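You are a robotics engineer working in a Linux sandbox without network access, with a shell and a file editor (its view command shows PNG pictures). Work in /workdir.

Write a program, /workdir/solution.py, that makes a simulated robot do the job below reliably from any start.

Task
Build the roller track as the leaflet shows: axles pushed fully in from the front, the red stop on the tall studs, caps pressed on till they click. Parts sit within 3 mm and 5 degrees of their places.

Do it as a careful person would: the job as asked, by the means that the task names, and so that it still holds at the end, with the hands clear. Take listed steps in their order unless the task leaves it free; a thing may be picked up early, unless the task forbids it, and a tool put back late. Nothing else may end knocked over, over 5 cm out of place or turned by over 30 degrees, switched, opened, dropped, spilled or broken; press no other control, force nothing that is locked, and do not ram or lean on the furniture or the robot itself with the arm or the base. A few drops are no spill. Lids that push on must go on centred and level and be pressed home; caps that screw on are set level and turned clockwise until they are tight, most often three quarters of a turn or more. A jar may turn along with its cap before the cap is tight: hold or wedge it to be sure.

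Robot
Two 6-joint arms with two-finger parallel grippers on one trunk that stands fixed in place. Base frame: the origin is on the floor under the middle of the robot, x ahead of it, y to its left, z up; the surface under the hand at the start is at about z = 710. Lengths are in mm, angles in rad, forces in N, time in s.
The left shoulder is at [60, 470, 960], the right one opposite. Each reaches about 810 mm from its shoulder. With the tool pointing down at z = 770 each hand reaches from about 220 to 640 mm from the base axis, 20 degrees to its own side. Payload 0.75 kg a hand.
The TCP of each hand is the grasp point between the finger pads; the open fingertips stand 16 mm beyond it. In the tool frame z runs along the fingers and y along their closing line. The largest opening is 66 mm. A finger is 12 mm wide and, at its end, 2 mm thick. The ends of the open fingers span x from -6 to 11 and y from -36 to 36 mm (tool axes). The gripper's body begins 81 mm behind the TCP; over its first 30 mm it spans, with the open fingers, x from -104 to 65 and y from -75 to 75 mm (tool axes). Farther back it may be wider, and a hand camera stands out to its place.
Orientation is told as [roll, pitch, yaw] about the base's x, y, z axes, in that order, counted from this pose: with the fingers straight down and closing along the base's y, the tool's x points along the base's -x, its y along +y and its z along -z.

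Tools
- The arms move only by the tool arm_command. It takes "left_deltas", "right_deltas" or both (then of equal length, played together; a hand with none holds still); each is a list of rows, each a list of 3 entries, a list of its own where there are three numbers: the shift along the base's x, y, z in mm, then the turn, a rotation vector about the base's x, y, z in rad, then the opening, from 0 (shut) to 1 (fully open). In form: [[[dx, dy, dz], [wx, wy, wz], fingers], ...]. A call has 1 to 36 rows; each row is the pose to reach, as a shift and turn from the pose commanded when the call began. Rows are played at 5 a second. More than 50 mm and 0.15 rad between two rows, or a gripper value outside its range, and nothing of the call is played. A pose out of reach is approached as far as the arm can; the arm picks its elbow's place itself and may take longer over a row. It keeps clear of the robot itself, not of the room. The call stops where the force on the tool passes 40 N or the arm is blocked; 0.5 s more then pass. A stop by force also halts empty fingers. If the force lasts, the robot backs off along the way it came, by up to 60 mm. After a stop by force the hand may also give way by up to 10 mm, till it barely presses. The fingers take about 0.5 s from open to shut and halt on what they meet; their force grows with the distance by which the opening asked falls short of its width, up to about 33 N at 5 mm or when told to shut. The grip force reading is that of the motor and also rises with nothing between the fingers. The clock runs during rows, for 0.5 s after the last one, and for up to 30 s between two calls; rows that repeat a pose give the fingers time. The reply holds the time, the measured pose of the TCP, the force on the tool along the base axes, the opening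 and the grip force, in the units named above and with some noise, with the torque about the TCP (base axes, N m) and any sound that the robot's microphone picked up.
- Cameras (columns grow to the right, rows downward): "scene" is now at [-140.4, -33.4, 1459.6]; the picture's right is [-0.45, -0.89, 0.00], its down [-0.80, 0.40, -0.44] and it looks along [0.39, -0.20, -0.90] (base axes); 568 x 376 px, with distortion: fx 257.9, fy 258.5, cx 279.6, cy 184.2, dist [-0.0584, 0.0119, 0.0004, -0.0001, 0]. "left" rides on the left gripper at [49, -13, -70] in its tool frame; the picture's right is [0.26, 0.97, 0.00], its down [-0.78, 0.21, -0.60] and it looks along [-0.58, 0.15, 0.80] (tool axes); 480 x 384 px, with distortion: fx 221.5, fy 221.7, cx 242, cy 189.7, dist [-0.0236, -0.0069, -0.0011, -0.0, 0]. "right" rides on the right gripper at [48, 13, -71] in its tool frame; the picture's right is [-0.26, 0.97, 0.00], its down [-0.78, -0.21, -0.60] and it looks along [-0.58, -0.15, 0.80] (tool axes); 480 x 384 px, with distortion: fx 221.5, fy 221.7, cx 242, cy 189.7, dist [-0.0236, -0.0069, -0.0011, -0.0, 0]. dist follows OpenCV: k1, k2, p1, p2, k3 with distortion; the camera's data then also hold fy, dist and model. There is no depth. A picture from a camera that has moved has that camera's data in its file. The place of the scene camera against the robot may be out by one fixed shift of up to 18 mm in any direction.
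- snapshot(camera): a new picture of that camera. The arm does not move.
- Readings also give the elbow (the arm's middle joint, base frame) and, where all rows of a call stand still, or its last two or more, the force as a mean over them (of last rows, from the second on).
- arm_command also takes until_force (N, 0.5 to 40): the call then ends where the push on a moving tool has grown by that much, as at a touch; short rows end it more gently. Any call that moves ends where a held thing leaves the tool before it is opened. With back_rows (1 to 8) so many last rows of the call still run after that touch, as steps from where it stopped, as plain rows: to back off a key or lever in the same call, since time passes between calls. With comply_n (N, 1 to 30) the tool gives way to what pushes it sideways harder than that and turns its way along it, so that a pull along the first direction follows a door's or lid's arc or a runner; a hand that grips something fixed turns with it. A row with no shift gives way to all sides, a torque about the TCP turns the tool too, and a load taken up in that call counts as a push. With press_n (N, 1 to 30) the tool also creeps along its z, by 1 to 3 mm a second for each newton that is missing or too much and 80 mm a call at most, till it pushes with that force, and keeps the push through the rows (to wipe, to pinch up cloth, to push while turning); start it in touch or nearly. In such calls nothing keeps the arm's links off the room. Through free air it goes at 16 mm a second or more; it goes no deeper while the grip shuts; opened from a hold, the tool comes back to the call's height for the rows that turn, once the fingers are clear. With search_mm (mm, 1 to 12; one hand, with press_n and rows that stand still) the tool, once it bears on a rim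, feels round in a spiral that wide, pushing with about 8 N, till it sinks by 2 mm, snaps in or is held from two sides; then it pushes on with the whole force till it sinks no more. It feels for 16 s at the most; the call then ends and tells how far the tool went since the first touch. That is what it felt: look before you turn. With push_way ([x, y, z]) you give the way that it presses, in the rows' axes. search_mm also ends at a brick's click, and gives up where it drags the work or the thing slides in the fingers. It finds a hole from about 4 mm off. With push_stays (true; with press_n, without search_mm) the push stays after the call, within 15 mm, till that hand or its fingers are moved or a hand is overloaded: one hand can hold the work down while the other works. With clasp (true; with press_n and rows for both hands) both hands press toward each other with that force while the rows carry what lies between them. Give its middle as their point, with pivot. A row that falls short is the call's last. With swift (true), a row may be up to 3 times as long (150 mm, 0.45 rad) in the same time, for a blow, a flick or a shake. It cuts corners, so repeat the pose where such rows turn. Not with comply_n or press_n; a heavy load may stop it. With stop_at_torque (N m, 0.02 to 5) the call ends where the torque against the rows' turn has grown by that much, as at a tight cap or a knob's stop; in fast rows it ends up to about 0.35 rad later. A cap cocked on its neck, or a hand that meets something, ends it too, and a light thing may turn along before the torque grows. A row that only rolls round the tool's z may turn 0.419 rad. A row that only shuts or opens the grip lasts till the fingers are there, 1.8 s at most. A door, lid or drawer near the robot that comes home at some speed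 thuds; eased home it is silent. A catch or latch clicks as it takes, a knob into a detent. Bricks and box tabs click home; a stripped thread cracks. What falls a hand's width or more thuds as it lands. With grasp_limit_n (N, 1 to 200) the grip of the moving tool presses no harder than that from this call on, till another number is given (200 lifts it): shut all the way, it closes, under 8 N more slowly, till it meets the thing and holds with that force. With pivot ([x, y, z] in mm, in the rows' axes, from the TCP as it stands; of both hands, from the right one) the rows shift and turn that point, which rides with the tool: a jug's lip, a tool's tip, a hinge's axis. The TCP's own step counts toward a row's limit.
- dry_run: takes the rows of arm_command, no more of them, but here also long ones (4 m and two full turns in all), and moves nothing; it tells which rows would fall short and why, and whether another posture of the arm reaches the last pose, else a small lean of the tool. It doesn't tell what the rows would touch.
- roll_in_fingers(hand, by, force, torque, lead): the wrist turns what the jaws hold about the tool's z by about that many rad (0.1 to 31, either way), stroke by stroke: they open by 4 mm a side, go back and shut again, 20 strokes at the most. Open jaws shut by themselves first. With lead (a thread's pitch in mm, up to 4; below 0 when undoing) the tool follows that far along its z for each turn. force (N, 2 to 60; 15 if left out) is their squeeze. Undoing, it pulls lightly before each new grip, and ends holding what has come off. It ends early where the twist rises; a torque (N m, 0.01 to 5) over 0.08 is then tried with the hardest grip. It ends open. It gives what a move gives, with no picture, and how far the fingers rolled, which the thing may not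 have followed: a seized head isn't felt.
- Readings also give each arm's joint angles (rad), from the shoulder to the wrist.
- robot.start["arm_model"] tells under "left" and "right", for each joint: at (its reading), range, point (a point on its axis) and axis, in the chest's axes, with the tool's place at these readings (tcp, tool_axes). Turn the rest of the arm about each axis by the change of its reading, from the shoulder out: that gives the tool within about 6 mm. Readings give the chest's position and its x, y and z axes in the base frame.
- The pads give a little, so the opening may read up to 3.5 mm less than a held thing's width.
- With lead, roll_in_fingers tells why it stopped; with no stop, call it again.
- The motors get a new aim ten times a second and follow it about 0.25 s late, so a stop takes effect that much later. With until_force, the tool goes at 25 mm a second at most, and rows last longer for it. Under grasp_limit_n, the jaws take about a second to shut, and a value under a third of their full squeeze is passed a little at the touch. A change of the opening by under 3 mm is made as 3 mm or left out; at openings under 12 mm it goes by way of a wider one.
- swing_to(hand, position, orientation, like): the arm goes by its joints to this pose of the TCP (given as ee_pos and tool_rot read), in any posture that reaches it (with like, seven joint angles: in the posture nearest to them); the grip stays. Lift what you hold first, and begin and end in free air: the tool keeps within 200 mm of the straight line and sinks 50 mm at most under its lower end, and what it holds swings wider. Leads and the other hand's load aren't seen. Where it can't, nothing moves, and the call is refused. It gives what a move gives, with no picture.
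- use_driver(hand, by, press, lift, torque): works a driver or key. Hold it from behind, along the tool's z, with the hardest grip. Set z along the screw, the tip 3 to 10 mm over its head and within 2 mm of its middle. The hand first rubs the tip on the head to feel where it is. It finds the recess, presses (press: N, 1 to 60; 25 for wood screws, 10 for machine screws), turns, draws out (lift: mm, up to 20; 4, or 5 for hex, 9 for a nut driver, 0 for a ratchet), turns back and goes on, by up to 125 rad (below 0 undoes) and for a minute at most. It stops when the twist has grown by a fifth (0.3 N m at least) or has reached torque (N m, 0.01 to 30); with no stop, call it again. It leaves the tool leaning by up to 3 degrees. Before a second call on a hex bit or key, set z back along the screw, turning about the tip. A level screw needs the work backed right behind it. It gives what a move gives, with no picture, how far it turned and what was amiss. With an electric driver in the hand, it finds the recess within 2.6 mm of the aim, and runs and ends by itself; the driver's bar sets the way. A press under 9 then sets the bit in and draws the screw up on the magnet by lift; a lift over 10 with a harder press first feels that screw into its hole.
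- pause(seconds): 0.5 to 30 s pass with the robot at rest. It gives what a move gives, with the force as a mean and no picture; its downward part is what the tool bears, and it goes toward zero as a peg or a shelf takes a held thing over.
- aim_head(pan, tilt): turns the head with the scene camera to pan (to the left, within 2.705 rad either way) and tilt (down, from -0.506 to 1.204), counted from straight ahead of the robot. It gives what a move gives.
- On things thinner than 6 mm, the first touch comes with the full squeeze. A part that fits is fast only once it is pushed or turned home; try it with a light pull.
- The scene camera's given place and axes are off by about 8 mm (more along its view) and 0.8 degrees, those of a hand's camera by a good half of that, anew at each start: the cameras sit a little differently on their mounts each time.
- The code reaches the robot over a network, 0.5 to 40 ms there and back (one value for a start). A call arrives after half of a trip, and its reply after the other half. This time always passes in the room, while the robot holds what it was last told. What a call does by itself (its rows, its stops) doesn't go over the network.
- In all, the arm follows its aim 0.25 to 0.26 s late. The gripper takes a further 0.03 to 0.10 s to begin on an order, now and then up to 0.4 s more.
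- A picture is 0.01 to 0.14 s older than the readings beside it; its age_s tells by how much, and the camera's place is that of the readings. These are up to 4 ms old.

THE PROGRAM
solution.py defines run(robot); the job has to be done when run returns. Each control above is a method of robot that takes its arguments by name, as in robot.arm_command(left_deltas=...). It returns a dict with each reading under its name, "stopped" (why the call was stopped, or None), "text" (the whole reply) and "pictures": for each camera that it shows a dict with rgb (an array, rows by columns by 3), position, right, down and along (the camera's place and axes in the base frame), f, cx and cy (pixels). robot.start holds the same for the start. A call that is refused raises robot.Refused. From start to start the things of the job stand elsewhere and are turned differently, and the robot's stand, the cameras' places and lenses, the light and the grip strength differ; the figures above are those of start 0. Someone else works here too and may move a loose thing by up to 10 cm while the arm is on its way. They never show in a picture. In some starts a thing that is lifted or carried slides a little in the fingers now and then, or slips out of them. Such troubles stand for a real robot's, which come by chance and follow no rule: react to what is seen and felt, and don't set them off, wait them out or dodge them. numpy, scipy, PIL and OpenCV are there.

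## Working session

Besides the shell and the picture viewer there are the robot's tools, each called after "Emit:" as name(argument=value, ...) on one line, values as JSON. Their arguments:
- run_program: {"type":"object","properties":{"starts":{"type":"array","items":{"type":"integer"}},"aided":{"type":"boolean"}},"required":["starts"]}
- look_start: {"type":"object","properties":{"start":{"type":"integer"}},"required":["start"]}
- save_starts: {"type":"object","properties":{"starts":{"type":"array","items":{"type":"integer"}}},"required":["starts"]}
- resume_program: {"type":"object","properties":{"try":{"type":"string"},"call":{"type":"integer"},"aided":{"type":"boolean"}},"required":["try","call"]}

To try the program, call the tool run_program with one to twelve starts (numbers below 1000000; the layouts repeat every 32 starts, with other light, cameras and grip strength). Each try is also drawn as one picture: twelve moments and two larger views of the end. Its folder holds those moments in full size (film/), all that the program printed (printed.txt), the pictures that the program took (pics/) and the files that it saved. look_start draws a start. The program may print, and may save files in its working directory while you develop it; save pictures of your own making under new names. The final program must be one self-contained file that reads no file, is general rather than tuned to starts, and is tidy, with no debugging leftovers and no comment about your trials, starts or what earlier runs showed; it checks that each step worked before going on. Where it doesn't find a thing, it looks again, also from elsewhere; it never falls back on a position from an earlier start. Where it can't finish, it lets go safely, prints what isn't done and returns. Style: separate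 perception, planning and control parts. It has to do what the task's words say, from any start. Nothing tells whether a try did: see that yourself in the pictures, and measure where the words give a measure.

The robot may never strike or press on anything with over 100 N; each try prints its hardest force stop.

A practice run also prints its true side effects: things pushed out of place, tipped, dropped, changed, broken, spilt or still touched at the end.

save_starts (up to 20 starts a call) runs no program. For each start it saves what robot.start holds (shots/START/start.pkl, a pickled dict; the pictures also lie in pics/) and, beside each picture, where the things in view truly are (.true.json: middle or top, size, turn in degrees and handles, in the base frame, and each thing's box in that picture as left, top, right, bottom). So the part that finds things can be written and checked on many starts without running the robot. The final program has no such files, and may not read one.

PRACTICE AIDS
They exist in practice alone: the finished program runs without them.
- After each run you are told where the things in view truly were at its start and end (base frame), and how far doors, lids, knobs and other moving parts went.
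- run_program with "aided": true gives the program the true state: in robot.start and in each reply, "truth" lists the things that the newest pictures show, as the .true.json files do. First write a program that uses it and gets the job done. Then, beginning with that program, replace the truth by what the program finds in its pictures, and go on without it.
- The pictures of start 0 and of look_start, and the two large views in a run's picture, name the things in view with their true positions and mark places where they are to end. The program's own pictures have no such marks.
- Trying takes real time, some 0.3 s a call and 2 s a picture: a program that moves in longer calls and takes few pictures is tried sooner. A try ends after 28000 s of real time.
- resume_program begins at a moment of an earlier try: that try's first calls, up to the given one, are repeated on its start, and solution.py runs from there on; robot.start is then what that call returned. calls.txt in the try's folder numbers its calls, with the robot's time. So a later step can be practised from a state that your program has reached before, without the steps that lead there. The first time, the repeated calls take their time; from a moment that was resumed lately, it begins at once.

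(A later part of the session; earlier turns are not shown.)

```bash
cd /workdir; cat src/i_plan.py src/j_arm.py
```

```text
from h_space import *

LEANS = np.array([0, 15, -15, 25, -25, 35, -35, 45, -45]) * DEG
# How much wider than a part the fingers are when they reach for it and when they let go of it.
REACH_PLAY, RELEASE_PLAY = 16, 7


def basis(first, second):
    """The rotation whose x is along the first vector and whose y is as near as can be to the second."""
    third = unit(np.cross(first, second))
    return np.c_[unit(first), np.cross(third, unit(first)), third]


def grips(kind):
    """The poses, in a part's frame, in which the tool can hold it."""
    for point, side, lean in product(kind.grips, (1,) if kind is CAP else (1, -1), LEANS):
        r = rot(kind.closing * lean) @ basis(np.cross(side * kind.closing, -Z), side * kind.closing)
        yield pose(point - r @ (FINGER_X, 0, FINGER_END - kind.depth), r)


def spins(kind, t):
    """The poses that are the same as this one but for a turn about a round part's axis."""
    if kind.axis is None:
        return [t]
    if kind is CAP:
        return [t @ pose(r=rot(Z * angle)) for angle in np.arange(0, 360, 20) * DEG]
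    level = basis(t[:3, 0], np.cross(Z, t[:3, 0]))
    return [pose(t[:3, 3], level @ rot(X * angle)) for angle in LEANS]


def as_picked(kind, t):
    """The poses in which a part lying at t may come to be in the fingers, each with a cost; they can tip a bar."""
    skews = [(t @ pose(r=rot(Y * angle * DEG)), abs(angle) / 2.5) for angle in (7, -7, 14, -14) if kind.axis is None]
    return [(spun, 0) for spun in spins(kind, t)] + skews


def as_placed(kind, t):
    """The poses that do for a part that is to be at t."""
    ends = [t] if kind in (AXLE, CAP) else [t, t @ pose(r=rot(Z * np.pi))]
    return [(spun, 0) for end in ends for spun in spins(kind, end)]


def cheapest(space, options, grip, skin, shifts, bound=np.inf):
    """Of the (pose, cost) options for a part, the best for the arm at all the shifts; gives (cost, pose)."""
    ranked, best = [], (bound, None)
    for t, cost in options:
        postures = list(takewhile(lambda q: q is not None, (space.posture(shifted(t @ grip, s)) for s in shifts)))
        if len(postures) == len(shifts):
            ranked.append((cost + max(map(space.effort, postures)), t, postures))
    for cost, t, postures in sorted(ranked, key=lambda entry: entry[0]):
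        if cost >= best[0]:
            break
        clearance = min(space.clearance(q, skin, 4) for q in postures)
        if clearance > 0.5 and cost + 4 - clearance < best[0]:
            best = (cost + 4 - clearance, t)
    return best


# A narrow opening that a part meets so far before its seat, at these points, while it is held at the pivots.
Mouth = namedtuple("Mouth", "before points pivots", defaults=[[]])


class Seat:
    """Where a part is let go, the mouths that it passes, in their order, and the way that it comes."""

    def __init__(self, t, mouths=(), way=-Z):
        self.pose, self.mouths, self.way = t, mouths, way
        self.stroke = (mouths[0].before if mouths else 5) + 14

    def best(self, space, kind, grip, bound=np.inf):
        return cheapest(space, as_placed(kind, self.pose), grip, hand_skin(kind.width + RELEASE_PLAY),
                        [0 * self.way, -self.stroke * self.way], bound)


Transfer = namedtuple("Transfer", "cost hand picked grip")


def plan_transfer(scene, part, lying, seat, bound=40):
    """The best hand and grip to take a part that lies at a pose to a seat; with no hand if there is none."""
    kind, best = part.kind, Transfer(bound, None, None, None)
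    itself = [(solid, lying, 0) for solid in kind.filled]
    for hand in scene.hands[::-1]:
        picking, placing = Space(scene, hand, itself, [part]), Space(scene, hand, (), [part])
        for grip in grips(kind):
            cost, placed = seat.best(placing, kind, grip, best.cost)
            if placed is not None:
                more, picked = cheapest(picking, as_picked(kind, lying), grip, hand_skin(kind.width + REACH_PLAY),
                                        [0 * Z, 25 * Z], best.cost - cost)
                if picked is not None:
                    best = Transfer(cost + more, hand, picked, grip)
    return best


def plan_relay(scene, parts, spots, seat, bound):
    """The best way to bring one of the parts to a spot from which it can go on to the seat: (transfer, part, spot)."""
    best = None
    for spot in spots:
        second = plan_transfer(scene, parts[0], spot.pose, seat, bound - 1)
        for part in parts if second.hand else ():
            first = plan_transfer(scene, part, part.world, spot, bound - second.cost)
            if first.hand:
                bound, best = first.cost + second.cost - 1, (first, part, spot)
    return best


def plan_press(scene, part, home, point, way, stroke):
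    """The best hand, and its pose at the end, for shut fingertips to push a point of a part along the way home."""
    best = (np.inf, None, None)
    for hand, side, lean in product(scene.hands, (1, -1), LEANS):
        r = rot(Y * lean) @ basis(np.cross(side * Y, -Z), side * Y)
        if r[:, 2] @ way > 0.25:
            corner = (FINGER_X + np.clip(25 * r[:, 0] @ way, -4.9, 4.9), 0, FINGER_END)
            grip = pose(point - r @ corner, r)
            cost, t = cheapest(Space(scene, hand, (), [part]), [(spun, 0) for spun in spins(part.kind, home)], grip,
                               hand_skin(0), [0 * way, -stroke * way], best[0])
            if t is not None:
                best = (cost, hand, t @ grip)
    return best[1:]


def views(space, target, distances, elevations=(20, 35, 50, 70)):
    """Each (cost, posture) in which the hand's camera has the target just clear of its fingertips, the best first."""
    hand, found = space.hand, []
    sight = hand.camera.local[:3, :3] @ unit((0, -0.2, 1))
    for azimuth, elevation, roll in product(np.arange(0, 360, 22.5) * DEG, np.array(elevations) * DEG, (0, -0.7, 0.7)):
        way = rot(Z * azimuth) @ rot(Y * elevation) @ X
        r = rot(way * roll) @ basis(way, np.cross(Z, way)) @ basis(sight, Y).T
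        for distance in distances:
            q = space.posture(pose(target - distance * way - r @ hand.camera.local[:3, 3], r))
            if q is not None:
                found.append((distance / 25 + space.effort(q) / 4, q))
    return sorted(found, key=lambda entry: entry[0])


def plan_view(scene, space, part, others=(), count=14):
    """The posture from which a free hand's camera, along with those of the others, tells most of a part's keys."""
    hand, keys, skin = space.hand, part.keys, hand_skin(WIDEST)
    now, opening, chosen = hand.q, hand.opening, []
    for _, q in [(0, now)] + views(space, keys[0], (150, 190, 240, 300, 380, 480)):
        eye = apply(hand.place(q), hand.camera.local[:3, 3])
        if all(norm(eye - other) > 70 for other, _ in chosen) and space.clearance(q, skin, 18) >= (18 if chosen else 12):
            chosen.append((eye, q))
            if len(chosen) == count:
                break
    doubts = []
    for _, q in chosen:
        hand.set(q, WIDEST)
        doubts.append(scene.doubt(part, [hand, *others]) * (0.8 if q is now else 1))
    hand.set(now, opening)
    return [chosen[k][1] for k in np.argsort(doubts)]
from i_plan import *


class Arm:
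    """Drives one hand. Its joints rest short of their aims, by their sag and friction; the aims make up for that."""

    STIFFNESS = np.array([500, 265, 370, 100, 170, 100])

    def __init__(self, robot, scene, hand):
        self.robot, self.scene, self.hand = robot, scene, hand
        self.aim, self.opening, self.synced = hand.q.copy(), WIDEST, False
        self.way, self.bias = np.ones(6), np.zeros((2, 6))
        self.reply, self.clicks = robot.start, 0

    @property
    def force(self):
        """The force with which the tool presses, in the kit's axes."""
        return -self.hand.stand[:3, :3] @ self.reply[self.hand.side + "_contact_force"]

    def lead(self, q, way):
        """How far the aims lie from the joints when these have just moved the given ways (1 or -1)."""
        loads = self.hand.chain.loads(q)
        sag = loads * [0, 3.5, 1.8, 8, 8, 0] + [0, 0.5, 0, 0, 0, 0]
        friction = np.array([2.3, 4 + 2.2 * abs(loads[1]), 5, 3.5, 3.5, 3.5])
        return (way * friction - sag) / 1000 + np.where(way > 0, *self.bias)

    def take(self, reply, aim):
        """Notes the reply to a command that was to end at this aim."""
        self.reply, self.aim = reply, aim
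        heard = [line for line in reply["text"].splitlines() if line.startswith("heard")]
        self.clicks += any("snap" in line or "click" in line for line in heard)
        if reply["stopped"]:
            self.aim, self.synced = np.array(reply[self.hand.side + "_joint angles"])[JOINTS], False
            self.scene.jolt(2)
        self.scene.read(reply)
        if reply["stopped"]:
            raise Trouble(f"the {self.hand.side} arm was stopped: {reply['stopped']}")

    def swing(self, q):
        """Sets the aim outright, in free air."""
        tool = self.hand.chain.pose(q)
        angles = Rotation.from_matrix(tool[:3, :3] * (-1, 1, -1)).as_euler("xyz")
        self.synced = True
        self.take(self.robot.swing_to(hand=self.hand.side, position=tool[:3, 3].tolist(), orientation=angles.tolist(),
                                      like=np.insert(q, 2, 0).tolist()), q)

    def play(self, aims):
        """Sends the joints' aims, one for each row unless they lie far apart."""
        fine = []
        for before, aim in zip([self.aim] + aims, aims):
            step = gap(self.hand.chain.pose(aim), self.hand.chain.pose(before))
            fine += list(np.linspace(before, aim, int(max(norm(step[:3]) / 44, norm(step[3:]) / 0.135)) + 2)[1:])
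        for at in range(0, len(fine), 36):
            start, chunk = self.hand.chain.pose(self.aim), fine[at:at + 36]
            steps = [gap(self.hand.chain.pose(aim), start).tolist() for aim in chunk]
            rows = [[step[:3], step[3:], self.opening / WIDEST] for step in steps]
            self.take(self.robot.arm_command(**{self.hand.side + "_deltas": rows}), chunk[-1])

    def follow(self, postures, free=True):
        """Moves through postures, one for each row. In free air, how far they are missed is learnt."""
        aims, before = [], self.hand.q
        for q in postures:
            moving = np.abs(q - before) > 0.0012
            self.way, before = np.where(moving, np.sign(q - before), self.way), np.where(moving, q, before)
            aims.append(q + self.lead(q, self.way))
        self.play(aims)
        if free and self.synced:
            miss = np.clip(postures[-1] - self.hand.q, -0.01, 0.01)
            self.bias += miss * np.where([self.way > 0, self.way < 0], 0.25, 0.12)

    def line(self, tool, shares):
        """The postures at these shares of the straight way to a pose."""
        step = gap(tool, self.hand.local)
        postures = [self.hand.posture(nudged(self.hand.local, step * share)) for share in shares]
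        if any(q is None for q in postures) or np.abs(np.diff([self.hand.q] + postures, axis=0)).max() > 1:
            raise Trouble("a place is out of reach")
        return np.array(postures)

    def move(self, tool, speed=20, free=True):
        """Moves the tool straight to a pose, by so many mm a row at the most."""
        step = gap(tool, self.hand.local)
        count = int(max(norm(step[:3]) / speed, norm(step[3:]) / (0.005 * speed))) + 1
        self.follow(self.line(tool, np.arange(1, count + 1) / count), free)

    def sway(self, way, mouth):
        """Two joint steps that move the points at a mouth by 1 mm across the way. They spare the sticky shoulder."""
        hand, across = self.hand, np.linalg.svd([way])[2][1:].T
        jacobian = np.kron(np.eye(2), hand.stand[:3, :3]) @ hand.chain.jacobian(hand.q)
        rows = [(np.eye(3) - 0.7 * np.outer(way, way)) @ (jacobian[:3] + np.cross(jacobian[3:].T, lever).T)
                for lever in np.array(mouth.points + mouth.pivots) - hand.local[:3, 3]]
        wanted = np.vstack([across] * len(mouth.points) + [0 * across] * (len(mouth.pivots) + 2))
        return np.linalg.lstsq(np.vstack(rows + [np.diag([25, 3000, 25, 15, 15, 15])]), wanted, rcond=None)[0].T

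    def feel(self, tool, way, mouth, radius):
        """Moves the tool slowly to a pose, circling at first, so that what it holds slips off the rim of a mouth."""
        rows = np.arange(1, 21)
        angles, radii = rows * np.pi / 3, radius * np.interp(rows, (0, 2, 16, 18), (0, 1, 1, 0))
        circles = (radii * [np.cos(angles), np.sin(angles)]).T @ self.sway(way, mouth)
        self.follow(self.line(tool, np.interp(rows, (0, 3, 17, 20), (0, 0.25, 0.75, 1))) + circles, False)

    def grip(self, opening):
        self.opening = float(np.clip(opening, 0, WIDEST))
        self.play([self.aim])

    def push(self, tool, force):
        """Aims at a pose and beyond it, so far that the tool would press there with this force."""
        q = self.line(tool, [1])[0]
        give = self.hand.chain.jacobian(q)[:3].T @ (force @ self.hand.stand[:3, :3]) / 1000 / self.STIFFNESS
        self.way = np.where(give > 0, 1.0, -1.0)
        self.play(list(np.linspace(self.aim, q + give + self.lead(q, np.clip(give / 0.004, -1, 1)), 4)[1:]))

    def bear(self, tool, way, limit):
        """Presses ever harder along the way, and not across it, till a click, the limit, or the pose is well passed."""
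        tool = shifted(self.hand.local, way * ((tool - self.hand.local)[:3, 3] @ way))
        asked, clicks = np.zeros(3), self.clicks
        for count in range(16):
            felt = self.force @ way
            beyond = (self.hand.local - tool)[:3, 3] @ way
            print("   bear", asked, self.force, round(beyond, 1), self.clicks - clicks)  # dev
            if self.clicks > clicks or beyond > 4 or count and felt >= limit:
                break
            asked += way * np.clip(limit - felt, 2, 6) - (0.4 if count else 0) * (self.force - felt * way)
            self.push(tool, asked)
```

```bash
cd /workdir; cat src/k_robot.py; cat dev/harness.py dev/viz.py
```

```text
from j_arm import *


class Worker:
    """Both arms and the cameras together: going places, looking, taking hold and letting go."""

    def __init__(self, robot):
        self.robot, self.scene = robot, Scene(robot)
        self.arms = [Arm(robot, self.scene, hand) for hand in self.scene.hands]

    def arm_of(self, hand):
        return self.arms[self.scene.hands.index(hand)]

    def other(self, arm):
        return self.arms[1 - self.arms.index(arm)]

    def skin(self, arm):
        part = self.scene.load(arm.hand)
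        held = [] if part is None else [apply(part.local, part.kind.skin)]
        return np.vstack([hand_skin(arm.hand.opening)] + held)

    def space(self, arm):
        return Space(self.scene, arm.hand, arm_entries(self.other(arm).hand))

    def rest_posture(self, arm):
        return arm.hand.chain.solve(pose((330, 340 if arm is self.arms[0] else -420, 1010), np.diag([-1.0, 1, -1])))

    def try_travel(self, arm, goal):
        """Goes to a posture by a clear way, if there is one."""
        space, skin = self.space(arm), self.skin(arm)
        corners = space.route(goal, skin) if space.clearance(goal, skin, 1) > 0 else None
        if corners is None:
            return False
        postures = []
        for a, b in zip([arm.hand.q] + corners, corners):
            if np.abs(a - b).max() > 1e-6:
                line = space.between(a, b, 25, 0.085)
                share = np.arange(1, len(line) + 1) / len(line)
                postures += [a + (b - a) * s for s in share * share * (3 - 2 * share)]
        if postures:
            arm.follow(postures)
        if not arm.synced:
            arm.swing(arm.aim)
        return True

    def travel(self, arm, goal):
        """Goes to a posture, sending the other arm to its rest if that is in the way."""
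        if goal is not None and not self.try_travel(arm, goal):
            self.try_travel(self.other(arm), self.rest_posture(self.other(arm)))
            goal = goal if self.try_travel(arm, goal) else None
        if goal is None:
            raise Trouble("no clear way was found")

    def make_room(self, arm, tools):
        """Sends the other arm to its rest if it is in the way of the hand at any of these poses."""
        other, skin = self.other(arm), self.skin(arm)
        obstacles = Obstacles(arm_entries(other.hand))
        if any(obstacles.clearance(apply(tool, skin), 5) < 5 for tool in tools):
            self.try_travel(other, self.rest_posture(other))

    def open_hand(self, arm):
        if arm.opening < WIDEST:
            arm.grip(WIDEST)

    def back_off(self, arm):
        """Draws an empty hand back from whatever it is close to, and opens it."""
        if self.scene.load(arm.hand) is None:
            for _ in range(3):
                if self.space(arm).clearance(arm.hand.q, hand_skin(WIDEST), 8) < 8:
                    arm.move(shifted(arm.hand.local @ pose(-18 * Z), 6 * Z), 10, False)
            self.open_hand(arm)

    def survey(self):
        """Finds the kit and its parts, and how each arm and camera really stands."""
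        scene = self.scene
        shots = [[Picture(hand.lens, hand.camera)] for hand in scene.hands]
        for arm, pictures in zip(self.arms, shots):
            arm.swing(self.rest_posture(arm))
            pictures.append(scene.shoot(arm.hand))
        for pan in (None, -0.4, 0, -0.8, 0.4):
            if pan is not None:
                self.robot.aim_head(pan=pan, tilt=1.0)
            if scene.overview():
                break
        else:
            raise Trouble("the kit was not found")
        for arm, pictures, side in zip(self.arms, shots, (1, -1)):
            hand, known = arm.hand, False
            for target, distance in (((-50, 90), 330), ((-40, 230), 260), ((-60, 60), 250)):
                space = self.space(arm)
                options = views(space, np.array([target[0], target[1] * side, 0]), (distance, distance + 60), (50, 65))
                if not any(space.clearance(q, self.skin(arm), 50) >= 50 and self.try_travel(arm, q) for _, q in options):
                    continue
                if known:
                    scene.look([hand], (10, 6, 4, 3, 2))
                else:
                    pictures.append(scene.shoot(hand))
                    known = scene.mount_camera(hand, pictures) and scene.register(hand)
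                if known:
                    scene.take_stock((ROLLER, RAIL, STOP, CAP), scene.pictures)
                    scene.check_saddles(scene.pictures)
            if not known:
                raise Trouble(f"the {hand.side} camera did not find the kit")
            self.travel(arm, self.rest_posture(arm))
        for kind in KINDS:
            self.search(kind)

    def view(self, target, distances, elevations=(50, 70)):
        """Looks at a place from above, with whichever empty hand does that best; tells whether one could."""
        options = [(cost, arm, q) for arm in self.arms if self.scene.load(arm.hand) is None
                   for cost, q in views(self.space(arm), np.asarray(target, float), distances, elevations)]
        for _, arm, q in sorted(options, key=lambda option: option[0])[:60]:
            if Space(self.scene, arm.hand).clearance(q, hand_skin(WIDEST), 45) >= 45:
                self.open_hand(arm)
                self.make_room(arm, [arm.hand.place(q)])
                if self.try_travel(arm, q):
                    self.scene.look([arm.hand], (10, 6, 4, 3, 2))
                    return True
        return False

    def search(self, kind):
        """Looks over the board from one place after another, till no part of this kind is missing."""
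        scene = self.scene
        last = scene.last_seen.get(kind.name, np.eye(4))[:3, 3] * (1, 1, 0)
        places = sorted(product((-150, 40), (-280, -100, 100, 280), (0,)), key=lambda place: norm(place - last))
        for place, distance in [(last, 290)] + [(place, 240) for place in places]:
            if scene.missing(kind) and self.view(place, (distance, distance + 50, distance + 100)):
                scene.take_stock((kind,), scene.pictures)

    def follow_up(self, part, planned):
        """Makes sure that a part to be picked still lies about where it was when the pick was planned."""
        print("target", part.kind.name, "%d/%.2f" % self.scene.fit.support([part]), gap(part.world, planned)[:3])  # dev
        if not self.scene.seen(part) and not self.scene.relocate(part, spread((8, 8, 1), (1, 1, 8))):
            self.scene.lose(part)
            raise Trouble(f"the {part.kind.name} is no longer where it was")
        if np.abs(part.keys - apply(planned, part.kind.keys)).max() > 9:
            raise Trouble(f"the {part.kind.name} has moved")

    def pick(self, part, transfer):
        arm, kind, planned = self.arm_of(transfer.hand), part.kind, part.world
        relative = inv(planned) @ transfer.picked

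        def tool(back):
            return part.world @ relative @ transfer.grip @ pose(-back * Z)

        self.open_hand(arm)
        self.make_room(arm, [tool(0), tool(30)])
        self.travel(arm, arm.hand.posture(tool(55)))
        part.cov = part.cov + spread((1.5, 1.5, 0.2), (0.2, 0.2, 1))
        self.scene.look([arm.hand], (8, 5, 3, 2))
        self.follow_up(part, planned)
        arm.move(tool(28))
        self.scene.look([arm.hand])
        self.follow_up(part, planned)
        arm.opening = kind.width + REACH_PLAY
        for back, speed in ((6, 10), (0, 6)):
            arm.move(tool(back), speed)
            self.scene.look([arm.hand])
            print("close", "%d/%.2f" % self.scene.fit.support([part]), gap(arm.hand.local, tool(back))[:3])  # dev
        arm.grip(0)
        if abs(arm.hand.opening - kind.width + 1) > 4:
            arm.grip(kind.width + REACH_PLAY)
            raise Trouble(f"the fingers missed the {kind.name}")
        part.attach(arm.hand, part.world @ relative)
        arm.move(shifted(arm.hand.local, 25 * Z), 10)
        self.look_at_load(arm, [arm.hand], (8, 5, 3, 2), 1.5)
        return arm

    def look_at_load(self, arm, hands, windows=(5, 3, 2), sliding=0.5):
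        """Looks, and seeks the held part anew if it isn't where the fingers had it."""
        part = self.scene.load(arm.hand)
        self.scene.look(hands, windows, sliding)
        if not self.scene.seen(part) and sliding > 0.2:
            self.scene.relocate(part, part.sliding(6))

    def watch(self, arm, goal):
        """Brings the other hand's camera to where it sees the held part best on its way to the goal."""
        part, watcher, hand = self.scene.load(arm.hand), self.other(arm), arm.hand
        entries, now = arm_entries(hand), hand.q
        hand.set(arm.line(goal @ inv(part.local), [1])[0], hand.opening)
        entries += arm_entries(hand)
        hand.set(now, hand.opening)
        self.open_hand(watcher)
        return any(self.try_travel(watcher, q)
                   for q in plan_view(self.scene, Space(self.scene, watcher.hand, entries), part, [hand]))

    def release(self, arm):
        part = self.scene.load(arm.hand)
        arm.grip(part.kind.width + RELEASE_PLAY)
        part.detach()
        arm.move(arm.hand.local @ pose(-30 * Z), 10)
        self.open_hand(arm)
        self.scene.look(self.scene.hands)
        if not self.scene.seen(part):
            self.scene.relocate(part, spread(4, 5))
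"""Dev wrapper: logs every call, overlays of every fit, checkpoints."""
import os;os.environ['OPENBLAS_NUM_THREADS']='1'
import sys,pickle,time,os,io,traceback,builtins,json
sys.path[:0]=['/workdir/src','/workdir/dev']
import numpy as np,cv2
import g_scene,d_vision,viz,j_arm
from g_scene import *
np.set_printoptions(precision=1,suppress=True,linewidth=220)
LOG=open('log.txt','w',buffering=1);CALLS=[];STATE=dict(n=0,t=0,truth=None,draw=True,job=None);CPU0=time.process_time()
def say(*a): builtins._print('%4d %6.1f'%(STATE['n'],STATE['t']),*a,file=LOG)
if not hasattr(builtins,'_print'): builtins._print=builtins.print
for m in list(sys.modules.values()):
    if getattr(m,'__file__',None) and '/workdir/src' in m.__file__: m.print=say
class Spy:
    def __init__(s,robot): s.robot=robot;s.start=robot.start;s.Refused=robot.Refused;STATE['t']=robot.start.get('time',0)
    def __getattr__(s,name):
        f=getattr(s.robot,name)
        def call(**k):
            r=f(**k);STATE['n']+=1
            if 'time' in r: STATE['t']=r['time']
            if 'truth' in r: STATE['truth']=r['truth']
            if name=='snapshot': STATE['shots']=STATE.get('shots',0)+1
            if name!='snapshot':
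                CALLS.append((STATE['n'],name,k,{a:b for a,b in r.items() if a not in('pictures','truth')}))
                if r.get('stopped'): say('STOPPED',name,r['stopped'])
            for l in r.get('text','').split('\n'):
                if l and not l.startswith(('time','left_','right_','left joints','right joints','chest','head pan')) and (name!='snapshot' or 'heard' in l): say('TEXT',name,l[:200])
            return r
        return call
def show(scene,tag=''):
    if not STATE['draw'] or scene.fit is None: return
    os.makedirs('fit',exist_ok=True)
    ims=[viz.draw(e,1.5,text='%d %s'%(STATE['n'],tag)) for e in scene.fit.edges]
    if ims: viz.montage(ims,len(ims),'fit/%04d.jpg'%STATE['n'])
def wrap(cls,name,after):
    f=getattr(cls,name)
    def g(s,*a,**k):
        t=time.process_time();r=f(s,*a,**k);after(s,r,time.process_time()-t,*a,**k);return r
    setattr(cls,name,g)
def d6(v): return np.r_[v[:3],v[3:]/DEG]
def after_look(s,r,dt,hands,*a,**k):
    show(s,'look');f=s.fit
    out=['%s %s'%(h.side[0],d6(h.freedom()[1]@f.total[f.slices[f.estimates.index(h)]])) for h in hands if h in f.estimates]
    out+=['%s %s %d/%.2f'%(p.kind.name,d6(f.total[f.slices[f.estimates.index(p)]]),*f.support([p])) for p in s.parts if p.parent and p in f.estimates]
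    say('look %.2fs'%dt,'kit %d/%.2f'%f.support([s.kit]+s.parts),*out)
wrap(Scene,'look',after_look)
LOOKS=open('looks.pkl','wb') if not os.environ.get('OFFLINE') else None
def _pre(f):
    def g(s,hands,windows=(5,3,2),sliding=0.5):
        if LOOKS:
            f32=lambda a:np.asarray(a,np.float32)
            pickle.dump(dict(n=STATE['n']+len(hands),shot=STATE.get('shots',0),sides=[h.side for h in hands],windows=windows,sliding=sliding,
              parts=[(p.kind.name,p.local,p.cov,p.parent and p.parent.side,p.seat) for p in s.parts],
              hands=[(h.errors,h.cov,h.q,h.opening,h.base,h.camera.local,h.gain) for h in s.hands]),LOOKS);LOOKS.flush()
        return f(s,hands,windows,sliding)
    return g
Scene.look=_pre(Scene.look)
wrap(Scene,'register',lambda s,r,dt,h:(show(s,'register'),say('register',h.side,r,'%d/%.2f'%s.fit.support([s.kit]+s.parts),d6(h.freedom()[1]@h.errors),'%.1fs'%dt)))
wrap(Scene,'overview',lambda s,r,dt:(show(s,'overview'),say('overview',r,inv(s.hands[0].base)[:3,3],len(s.parts),'%.1fs'%dt)))
wrap(Scene,'mount_camera',lambda s,r,dt,h,p:say('mount',h.side,r,h.camera.local[:3,3],'%.1fs'%dt))
MOVES=[]
wrap(Scene,'relocate',lambda s,r,dt,*a:None)
def after_follow(s,r,dt,postures,*a,**k):
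    h=s.hand;MOVES.append((STATE['n'],h.side,postures[-1],h.q,s.aim,s.way,s.bias.copy(),h.chain.loads(h.q)))
    say('  move',h.side[0],len(postures),'miss',d6(gap(h.local,h.place(postures[-1]))),'q',(h.q-postures[-1])*1e3,'F',s.reply[h.side+'_contact_force'],'w',h.opening)
wrap(j_arm.Arm,'follow',after_follow)
class Pick(pickle.Pickler):
    def persistent_id(s,o):
        import c_model
        if isinstance(o,Spy): return 'robot'
        if isinstance(o,c_model.Kind): return 'kind:'+o.name.upper()
        if isinstance(o,(d_vision.Fit,d_vision.Picture,Solid)): return 'none'
def save(job,tag):
    os.makedirs('ck',exist_ok=True);Pick(open('ck/%04d.pkl'%STATE['n'],'wb')).dump((job,STATE['n']));say('== checkpoint',tag,'cpu %.0f'%(time.process_time()-CPU0))
def load(path,robot):
    import c_model
    class Un(pickle.Unpickler):
        def persistent_load(s,i): return robot if i=='robot' else None if i=='none' else getattr(c_model,i[5:])
    job,STATE['n']=Un(open(path,'rb')).load();job.scene.pictures=[]
    if not hasattr(job.scene,'last_seen'): job.scene.last_seen={}
    if not hasattr(job,'clicks_before'): job.clicks_before={}
    for a in job.arms:
        if not hasattr(a,'clicks'): a.clicks=0
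    for p in job.scene.parts: p.solids=p.kind.solids
    job.scene.kit.solids,job.scene.room.solids=kit_solids(),room_solids()
    for h in job.scene.hands:
        h.solids=hand_solids()+[camera_solid()]
        for f,s in zip(h.fingers,(-1,1)): f.solids=finger_solids(s)
    return job
def main(robot,f):
    for m in list(sys.modules.values()):
        if getattr(m,'__file__',None) and '/workdir/src' in m.__file__: m.print=say
    pickle.dump({k:v for k,v in robot.start.items() if k!='truth'},open('start.pkl','wb'))
    try: f(Spy(robot))
    except Exception: say(traceback.format_exc());builtins._print(traceback.format_exc().splitlines()[-1][:200])
    else: builtins._print(' '*1500)

try:
    import ctypes,glob
        lib=ctypes.CDLL(f)
        for n in('openblas_set_num_threads','openblas_set_num_threads64_','scipy_openblas_set_num_threads','scipy_openblas_set_num_threads64_'):
            if hasattr(lib,n): getattr(lib,n)(1)
except Exception as e: say('threads',e)
def find_checkpoint(robot):
    t=robot.start['time']
    for d in sorted(glob.glob('/workdir/runs/*/ck/index.txt'),reverse=True):
        for l in open(d):
            n,tt,k,q=l.split()
            if abs(float(tt)-t)<60 and q==str(robot.start.get('right_joint angles')).replace(' ','')+str(robot.start.get('left_joint angles')).replace(' ',''): return os.path.dirname(d)+'/%04d.pkl'%int(n),int(k)
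def steps(robot,Job,first=None,last=99):
    k0=0
    if robot.start.get('time',1)>0: path,k0=find_checkpoint(robot);w=load(path,robot);say('resumed',path)
    else: w=Job(robot)
    for k,(name,a) in enumerate(w.steps()):
        if k0<=k<=last and (first is None or k==0 or k in first):
            say('=== step',k,name,np.array(a));w.persist(getattr(w,name),*a)
            r=robot.pause(seconds=0.5);w.scene.read(r);save(w,'%s; resume call %d'%(name,STATE['n']))
            open('ck/index.txt','a').write('%d %f %d %s\n'%(STATE['n'],r['time'],k+1,(str(r['right_joint angles'])+str(r['left_joint angles'])).replace(' ','')))
    return w
from d_vision import *
def draw(edges,k=2,rot=True,text=''):
    im=np.clip(edges.picture.rgb,0,255)[:,:,::-1];im=(255*(im/255.)**0.75).astype('u1');im=cv2.resize(im,None,fx=k,fy=k,interpolation=cv2.INTER_CUBIC)
    res=edges.residual
    px=edges.found+edges.normal*res[:,None]
    for p,q,r in zip(px,edges.quality,res):
        c=(0,0,255) if q==0 else (0,255,0) if abs(r)<0.5 else (0,255,255) if abs(r)<1 else (255,0,255)
        x,y=((p+.5)*k-.5).round().astype(int)
        if 0<=y<im.shape[0] and 0<=x<im.shape[1]: im[y:y+(2 if k>1.4 else 1),x:x+(2 if k>1.4 else 1)]=c
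    if rot and im.shape[1]==int(round(480*k)): im=im[::-1,::-1].copy()
    cv2.putText(im,text,(3,14),0,0.5,(0,255,255),1)
    return im
def montage(ims,cols,path):
    H=max(i.shape[0] for i in ims);W=max(i.shape[1] for i in ims)
    ims=[np.pad(i,((0,H-i.shape[0]),(0,W-i.shape[1]),(0,0))) for i in ims]
    while len(ims)%cols: ims.append(np.zeros_like(ims[0]))
    cv2.imwrite(path,np.vstack([np.hstack(ims[i:i+cols]) for i in range(0,len(ims),cols)]))
```

```bash
cd /workdir; cat src/l_job.py; cat tmp/lg.sh tmp/ed.py; ls runs | tail -30; df -h /workdir | tail -1
```

```text
from k_robot import *

ATTEMPTS = 8


class Job(Worker):
    """Builds the track in the leaflet's order."""

    def __init__(self, robot):
        super().__init__(robot)
        self.clicks_before = {}

    @property
    def clicks(self):
        return sum(arm.clicks for arm in self.arms)

    def loose(self, kind):
        return [part for part in self.scene.parts if part.kind is kind and part.seat is None]

    def built(self, kind):
        return [part for part in self.scene.parts if part.kind is kind and part.seat is not None]

    def misfit(self, part, goal, way):
        """How far the part's keys are behind the goal along the way, and how far aside of it, at the most."""
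        offsets = part.keys - apply(goal, part.kind.keys)
        print("keys", offsets.ravel())  # dev
        return (offsets @ -way).max(), np.linalg.norm(np.cross(offsets, way), axis=1).max()

    def approach(self, arm, seat):
        """Brings the held part before a seat, under the other hand's eye; gives the pose that it is to end in."""
        part = self.scene.load(arm.hand)
        for _ in range(4):
            grip, (_, goal) = inv(part.local), seat.best(Space(self.scene, arm.hand), part.kind, inv(part.local))
            if goal is None:
                return None
            before = shifted(goal, -seat.stroke * seat.way)
            self.make_room(arm, [goal @ grip, before @ grip])
            self.travel(arm, arm.hand.posture(before @ grip))
            self.watch(arm, goal)
            self.look_at_load(arm, self.scene.hands, (8, 5, 3, 2), 1.5)
            if np.abs(apply(grip @ part.local, part.kind.keys) - part.kind.keys).max() < 5:
                break
        return goal

    def enter(self, arm, seat, goal, mouth):
        """Lines the held part up with a mouth and feels it in."""
        part, way, first = self.scene.load(arm.hand), seat.way, mouth is seat.mouths[0]
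        sliding = 0.1 if part.kind is AXLE and not first else 0.5
        for attempt in range(5):
            for before in (7, 3, 3, 3, 3) if first else (3,):
                target = shifted(goal, -(mouth.before + before) * way)
                arm.move(target @ inv(part.local), 6 if first else 10, first)
                self.look_at_load(arm, self.scene.hands, sliding=sliding)
                lag, aside = self.misfit(part, target, way)
                if before < 4 and aside < 1.6 and abs(lag) < 2:
                    break
            target = shifted(goal, -(mouth.before - 6.5) * way)
            arm.feel(target @ inv(part.local), way, mouth, 1.5 + 0.5 * min(attempt, 2))
            self.look_at_load(arm, self.scene.hands, sliding=2 * sliding)
            if self.misfit(part, target, way)[0] < 2.8:
                return
            print("BLOCKED", part.kind.name, mouth.before, attempt, arm.force)  # dev
            self.scene.jolt(0.5)
        raise Trouble(f"the {part.kind.name} would not go in")

    def insert(self, arm, seat, goal):
        """Takes the held part from before a seat into it; if that fails, takes it back out."""
        part, way = self.scene.load(arm.hand), seat.way
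        try:
            for mouth in seat.mouths:
                self.enter(arm, seat, goal, mouth)
            for before in (3, 0.5, 0):
                if self.misfit(part, goal, way)[0] > max(before + 1, 2):
                    arm.move(shifted(goal, -before * way) @ inv(part.local), 8, False)
                    self.look_at_load(arm, self.scene.hands, sliding=0.1 if part.kind is AXLE else 0.5)
            if self.misfit(part, goal, way)[0] > 4:
                raise Trouble(f"the {part.kind.name} would not go down")
        except Trouble:
            if self.scene.load(arm.hand):
                arm.move(shifted(arm.hand.local, -way * (seat.stroke - self.misfit(part, goal, way)[0])), 8, False)
            raise

    def spots(self, kind):
        """The places where a part can be put down for a while."""
        if kind is ROLLER:
            poses = RUNNERS
        elif kind is AXLE:
            poses = SADDLES
        else:
            yaws = (0, np.pi / 2) if kind is STOP else (0,)
            poses = level_poses(list(product((-110, -150), (0,) if kind is RAIL else (0, 60, 120), (0,))), yaws) @ kind.rest
        return [Seat(t) for t in self.scene.vacant(kind, poses)]

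    def put_down(self, arm, spots):
        """Sets the held part down on the best of these spots."""
        part, space = self.scene.load(arm.hand), Space(self.scene, arm.hand)
        for spot in sorted(spots, key=lambda spot: spot.best(space, part.kind, inv(part.local))[0]):
            if (goal := self.approach(arm, spot)) is not None:
                self.insert(arm, spot, goal)
                self.release(arm)
                return
        raise Trouble(f"there is no place to put the {part.kind.name} down")

    def fetch(self, kind, seat):
        """Gets a part into a hand that can take it to the seat, by way of another place if need be."""
        self.search(kind)
        parts = self.loose(kind)
        if not parts:
            raise Trouble(f"a {kind.name} can't be found")
        transfer, part = Transfer(40, None, None, None), None
        for candidate in parts:
            if (plan := plan_transfer(self.scene, candidate, candidate.world, seat, transfer.cost)).hand:
                transfer, part = plan, candidate
        print("direct", transfer.cost, transfer.hand and transfer.hand.side)  # dev
        spots = self.spots(kind)
        if kind is ROLLER:
            cradles = [self.cradle(y) for y in SLOTS[3:] if abs(y - seat.pose[1, 3]) > 20]
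            spots += [cradle for cradle in cradles if self.scene.vacant(kind, [cradle.pose])]
        if transfer.cost > 16 and (relay := plan_relay(self.scene, parts, spots, seat, transfer.cost - 2)):
            first, part, spot = relay
            print("relay", first.cost, first.hand.side, spot.pose[:3, 3])  # dev
            self.put_down(self.pick(part, first), [spot])
            transfer = plan_transfer(self.scene, part, part.world, seat)
        if transfer.hand is None:
            raise Trouble(f"no {kind.name} can be brought to its place")
        return self.pick(part, transfer)

    def place(self, kind, seat):
        """Puts a part into a seat, unless one is there; gives that part."""
        for part in self.built(kind):
            if norm((part.seat - seat.pose)[:3, 3]) < 20:
                return part
        arm = next((arm for arm in self.arms if self.scene.load(arm.hand)), None) or self.fetch(kind, seat)
        part, goal = self.scene.load(arm.hand), self.approach(arm, seat)
        if goal is None:
            self.put_down(arm, self.spots(kind))
            raise Trouble(f"the {kind.name} needs another grip")
        self.insert(arm, seat, goal)
        self.release(arm)
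        lag, aside = self.misfit(part, goal, seat.way)
        print("placed", kind.name, "%d/%.2f" % self.scene.fit.support([part]), round(lag, 1), round(aside, 1))  # dev
        if lag > 4 or aside > 4:
            raise Trouble(f"the {kind.name} did not stay in its place")
        part.seat = goal
        return part

    def poise(self, part, home, point, way):
        """Sets shut fingertips before a point of a part; gives the arm, and the tool's pose once the part is home."""
        lag = max((home - part.world)[:3, 3] @ way, 0)
        hand, tool = plan_press(self.scene, part, home, point, way, lag + 12)
        if hand is None:
            raise Trouble(f"no hand can press on the {part.kind.name}")
        arm, start = self.arm_of(hand), shifted(tool, -way * (lag + 12))
        arm.grip(0)
        self.make_room(arm, [tool, start])
        self.travel(arm, hand.posture(start))
        self.scene.look(self.scene.hands, (8, 5, 3, 2))
        for _ in range(3):
            arm.move(shifted(tool, -way * (lag + 5)), 6)
            self.scene.look(self.scene.hands)
            if norm(np.cross((hand.local - tool)[:3, 3], way)) < 2:
                break
        return arm, tool

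    def rail(self, x):
        tall, short = (x, -STUD_Y, 80), (x, STUD_Y, 60)
        self.place(RAIL, Seat(pose((x, 0, 33)), [Mouth(74.2, [tall, short]), Mouth(52.2, [short], [tall])]))

    def cradle(self, y):
        x = np.mean([rail.world[0, 3] for rail in self.built(RAIL)])
        return Seat(pose((x, y, 40.7)), [Mouth(28.3, [(-40, y, RAIL_TOP), (40, y, RAIL_TOP)])])

    def roller(self, y):
        seat = self.cradle(y)
        for part in self.loose(ROLLER):
            if part.parent is None and norm((part.world - seat.pose)[:3, 3]) < 3:
                part.seat = part.world
        self.place(ROLLER, seat)

    def axle(self, y):
        front = min(self.built(RAIL), key=lambda rail: rail.world[0, 3]).world[:3, 3]
        home = pose((front[0] - 7 + 51.4, y + front[1], AXLE_HEIGHT - 0.4))
        near, far = (-STUD_X, y, AXLE_HEIGHT), (41, y, AXLE_HEIGHT)
        mouths = [Mouth(105, [near]), Mouth(90, [near]), Mouth(9, [far], [near])]
        part = self.place(AXLE, Seat(shifted(home, -10 * X), mouths, X))
        arm, tool = self.poise(part, home, np.array([-63.5, 0, -5]), X)
        for beyond in (-1, 1.5):
            arm.move(shifted(tool, beyond * X), 4, False)
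            print("pushed", gap(arm.hand.local, tool)[:3], arm.force)  # dev
        lag = (tool - arm.hand.local)[0, 3]
        arm.move(shifted(arm.hand.local, -15 * X), 8, False)
        self.back_off(arm)
        part.local, part.cov = shifted(home, -max(lag - 2, 0) * X), spread((2, 0.5, 0.5), 0.3)
        self.scene.look(self.scene.hands)
        print("home", "%d/%.2f" % self.scene.fit.support([part]), gap(part.world, home)[:3])  # dev
        if lag > 4.5:
            raise Trouble("the axle would not go all the way in")

    def stop(self):
        studs = [(x, -STUD_Y, 80) for x in (-STUD_X, STUD_X)]
        self.place(STOP, Seat(pose((0, -STUD_Y, 65), rot(Z * np.pi / 2)), [Mouth(32.2, studs)]))

    def cap(self, x, y):
        home = pose((x, y, (STOP_TOP if y < 0 else RAIL_TOP) + 8.5))
        before = self.clicks_before.setdefault((x, y), self.clicks)
        part = self.place(CAP, Seat(shifted(home, 4 * Z), [Mouth(6.2, [home[:3, 3]])]))
        if self.clicks == before:
            arm, tool = self.poise(part, home, 8.5 * Z, -Z)
            arm.move(shifted(tool, Z), 4, False)
            arm.bear(tool, -Z, 35)
            arm.move(shifted(arm.hand.local, 22 * Z), 8, False)
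            part.local, part.cov = home, spread(1, 1)
        if self.clicks == before:
            raise Trouble("the cap did not click")

    def steps(self):
        return ([("survey", ())] + [("rail", (x,)) for x in (STUD_X, -STUD_X)] + [("roller", (y,)) for y in SLOTS]
                + [("axle", (y,)) for y in SLOTS] + [("stop", ())]
                + [("cap", (x, y)) for y in (-STUD_Y, STUD_Y) for x in (STUD_X, -STUD_X)] + [("finish", ())])

    def finish(self):
        for y in (-90, 90):
            for part in self.scene.parts:
                part.cov = part.cov + spread(1, 0.5)
            self.view((-50, y, 42), (170, 210, 260))
            for part in self.scene.parts:
                print("final", part.kind.name, "%d/%.2f" % self.scene.fit.support([part]), part.world[:3, 3])  # dev
        for arm in self.arms:
            self.back_off(arm)
            self.travel(arm, self.rest_posture(arm))

    def persist(self, step, *arguments):
        """Does a step; after a trouble, gets the hands clear and takes it up again."""
        for attempt in range(ATTEMPTS):
            try:
                for arm in self.arms if attempt else ():
                    self.back_off(arm)
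                return step(*arguments)
            except (Trouble, self.robot.Refused) as trouble:
                print("TROUBLE", attempt, trouble)  # dev
                reason = trouble
        raise Trouble(reason)
#!/bin/bash
# lg.sh run from to
awk -v a=$2 -v b=$3 '$1+0>=a && $1+0<=b && $1 ~ /^[0-9]+$/' runs/$1/log.txt | grep -v TEXT | sed 's/ q \[[^]]*\]//; s/  */ /g; s/\[ /[/g; s/look [0-9.]*s/look/' | cut -c1-${4:-170}
def sub(f,a,b,n=1):
    f='/workdir/src/'+f if '/' not in f else f
    s=open(f).read();assert a in s,(f,a);open(f,'w').write(s.replace(a,b,n))
def between(f,a,b,new):
    f='/workdir/src/'+f if '/' not in f else f
    s=open(f).read();i=s.index(a);j=s.index(b,i) if b else len(s);open(f,'w').write(s[:i]+new+s[j:])
007_start12
008_start12
008_start18
009_start12
010_start12
011_start0
011_start12
012_start12
013_start0
013_start10
013_start12
013_start2
014_start12
015_start12
016_start12
017_start12
018_start12
019_start12
020_start1
020_start10
020_start11
020_start14
020_start19
020_start2
020_start21
020_start3
020_start4
020_start5
020_start6
020_start7
/dev/vda        252G  4.0G   78G   5% /
```

```bash
cd /workdir; for s in 2 6; do echo == $s; grep -v TEXT runs/020_start$s/log.txt | cut -c1-170 | head -40; ls runs/020_start$s runs/020_start$s/pics | head -40; done
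```

```text
== 2
   0    0.0 === step 0 survey []
   5    3.1 seek roller [-131.8  257.    14.4] 0.98
   5    3.1 seek roller [-19.2 200.1  14.1] 0.97
   5    3.1 seek roller [-17.9 257.9  14.8] 0.96
   5    3.1 seek roller [-132.1  314.9   15.1] 0.99
   5    3.1 seek roller [-17.1 316.5  14.5] 0.98
   5    3.1 seek roller [-130.9  198.3   14.7] 0.98
   5    3.1 seek rail [-159.4   -2.1   21.1] 0.6
   5    3.1 seek rail [-108.8   -3.1   20.8] 0.5
   5    3.1 seek stop [106.5   0.2   9.9] 0.78
   5    3.1 roller [-130.8  256.8   14.4] 28 1.0
   5    3.1 roller [-17.6 199.6  14.1] 27 0.96
   5    3.1 roller [-18.1 258.1  14.8] 27 0.96
   5    3.1 roller [-131.2  314.7   15.1] 29 1.0
   5    3.1 roller [-18.1 315.5  14.5] 24 1.0
   5    3.1 roller [-130.5  198.8   14.7] 29 0.97
   5    3.1 rail [-161.2   -0.6   21. ] 100 1.0
   5    3.1 rail [-113.1   -0.2   20.8] 98 0.95
   5    3.1 stop [104.8   0.3   9.9] 35 0.97
   5    3.1 overview True [ 428.1 -247.8  722. ] 9 4.5s
   6   13.0   move l 23 miss [-0.3  1.1  0.9  0.2 -0.3  0. ] q [ 1.9 -3.8  3.6 -6.9  2.5  3.9] F [-3.0, 7.5, -0.3] w 65.9
   7   13.0 mount left True [ 46.7 -10.5 -69.2] 0.6s
   8   13.0 register left True 1061/0.83 [11.8  8.2 -0.7  2.4 -1.9 -4. ] 1.3s
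   8   13.0 seek cap [ 79.4 225.    8.5] 1.26
   8   13.0 seek cap [ 80.  176.8   9.1] 1.25
   8   13.0 seek cap [ 76.3 225.5   8.7] 0.37
   8   13.0 seek cap [ 76.6 225.9   8.8] 0.36
   8   13.0 cap [ 79.1 225.2   8.5] 7 1.0
   8   13.0 cap [ 79.5 177.1   9. ] 23 1.0
   8   13.0 cap [ 80.  225.3   8.7] 9 1.0
   8   13.0 cap [ 79.9 224.4   8.8] 13 1.0
   8   13.0 axle [-114.2 -215.4   12.5] 32 0.84
   8   13.0 axle [-113.8 -265.2   12.4] 36 1.0
   8   13.0 axle [-114.4 -315.7   12.8] 36 0.86
   8   13.0 axle [  37.2 -214.8   12.2] 33 0.85
   8   13.0 axle [  37.3 -265.4   12.5] 29 0.97
   8   13.0 axle [  38.  -315.5   12.6] 27 0.89
   9   18.9   move l 14 miss [ 2.  -1.6  2.4 -0.3  0.  -0.1] q [-3.7  0.7 -9.3  6.4  3.9 -8.3] F [3.2, -5.5, -2.0] w 65.9
  10   18.9 look 0.22s kit 1086/0.80 l [ 1.   0.9 -0.1 -0.1 -0.  -0. ]
  10   18.9 seek cap [ 73.7 337.7   8.4] 1.06
runs/020_start2:
calls.pkl
calls.txt
film
film.png
fit
log.txt
looks.pkl
pics
printed.txt
solution.py
start.pkl

runs/020_start2/pics:
000_left.json
000_left.png
000_right.json
000_right.png
000_scene.json
000_scene.png
002_left.json
002_left.png
004_right.json
004_right.png
005_scene.json
005_scene.png
008_left.json
008_left.png
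009_left.json
009_left.png
012_left.json
012_left.png
014_left.json
014_left.png
018_right.json
018_right.png
021_right.json
021_right.png
023_right.json
023_right.png
== 6
   0    0.0 === step 0 survey []
   5    3.1 seek roller [-127.8  258.4   14.7] 0.93
   5    3.1 seek roller [-17.9 315.8  14. ] 0.95
   5    3.1 seek roller [-128.4  199.3   14.7] 0.95
   5    3.1 seek roller [-128.6  315.5   14.6] 0.96
   5    3.1 seek roller [-17.  258.1  14.4] 0.91
   5    3.1 seek roller [-17.4 199.8  14.5] 0.94
   5    3.1 seek rail [-182.2  -26.7   20.6] 0.79
   5    3.1 seek rail [-109.6   -3.2   20.8] 0.75
   5    3.1 seek stop [103.9  -1.3  10.8] 0.8
   5    3.1 roller [-129.7  258.4   14.7] 20 0.95
   5    3.1 roller [-17.6 315.1  14. ] 23 0.78
   5    3.1 roller [-129.7  200.1   14.7] 22 0.91
   5    3.1 roller [-129.8  315.8   14.6] 25 0.76
   5    3.1 roller [-17.8 257.5  14.4] 17 0.88
   5    3.1 roller [-18.4 197.4  14.5] 16 0.94
   5    3.1 rail [-184.   -26.5   20.6] 86 0.99
   5    3.1 rail [-111.5    0.2   20.8] 79 1.0
   5    3.1 stop [103.6  -0.5  10.8] 26 1.0
   5    3.1 overview True [ 473.  -102.3  722. ] 9 4.6s
   6   11.0   move l 12 miss [-1.1  0.6  0.7  0.1 -0.1 -0. ] q [ 2.4 -4.3  3.7 -3.9  0.6  4.3] F [-3.1, 4.0, 0.6] w 66.1
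   7   11.0 mount left True [ 47.4 -15.8 -64.1] 0.6s
   8   11.0 register left True 1226/0.89 [ 2.8  0.7  2.8 -1.1  0.4  0. ] 1.4s
   8   11.0 seek cap [ 81.  321.    9.3] 1.15
   8   11.0 seek cap [ 79.2 225.1   9.4] 1.18
   8   11.0 seek cap [ 79.9 273.1   8.9] 1.19
   8   11.0 cap [ 79.2 320.2   9.2] 27 0.96
   8   11.0 cap [ 79.3 224.5   9.3] 20 1.0
   8   11.0 cap [ 79.7 272.3   8.8] 24 0.96
   8   11.0 axle [-114.  -215.    12.3] 0 0.0
   8   11.0 axle [-114.  -265.    12.3] 0 0.0
   8   11.0 axle [-114.  -315.    12.3] 0 0.0
   8   11.0 axle [  38.  -215.3   12.4] 26 0.88
   8   11.0 axle [  38.  -264.8   12.2] 21 1.0
   8   11.0 axle [  38.  -315.3   12.5] 17 0.71
   9   15.3   move l 5 miss [-0.8 -0.2  1.  -0.2 -0.2 -0. ] q [ 1.5 -5.5  5.3  0.3 -4.4  0.1] F [-3.8, 3.6, -0.5] w 66.1
  10   15.3 look 0.21s kit 1101/0.88 l [-2.2  1.5 -0.5 -0.1  0.4  0. ]
  10   15.3 seek cap [ 94.2 182.1   9.2] 0.96
  10   15.3 cap [ 94.6 181.6   9.1] 19 1.0
  10   15.3 axle [-114.  -215.    12.3] 0 0.0
runs/020_start6:
calls.pkl
calls.txt
film
film.png
fit
log.txt
looks.pkl
pics
printed.txt
solution.py
start.pkl

runs/020_start6/pics:
000_left.json
000_left.png
000_right.json
000_right.png
000_scene.json
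000_scene.png
002_left.json
002_left.png
004_right.json
004_right.png
005_scene.json
005_scene.png
008_left.json
008_left.png
009_left.json
009_left.png
011_left.json
011_left.png
014_left.json
014_left.png
018_right.json
018_right.png
020_right.json
020_right.png
023_right.json
023_right.png
```

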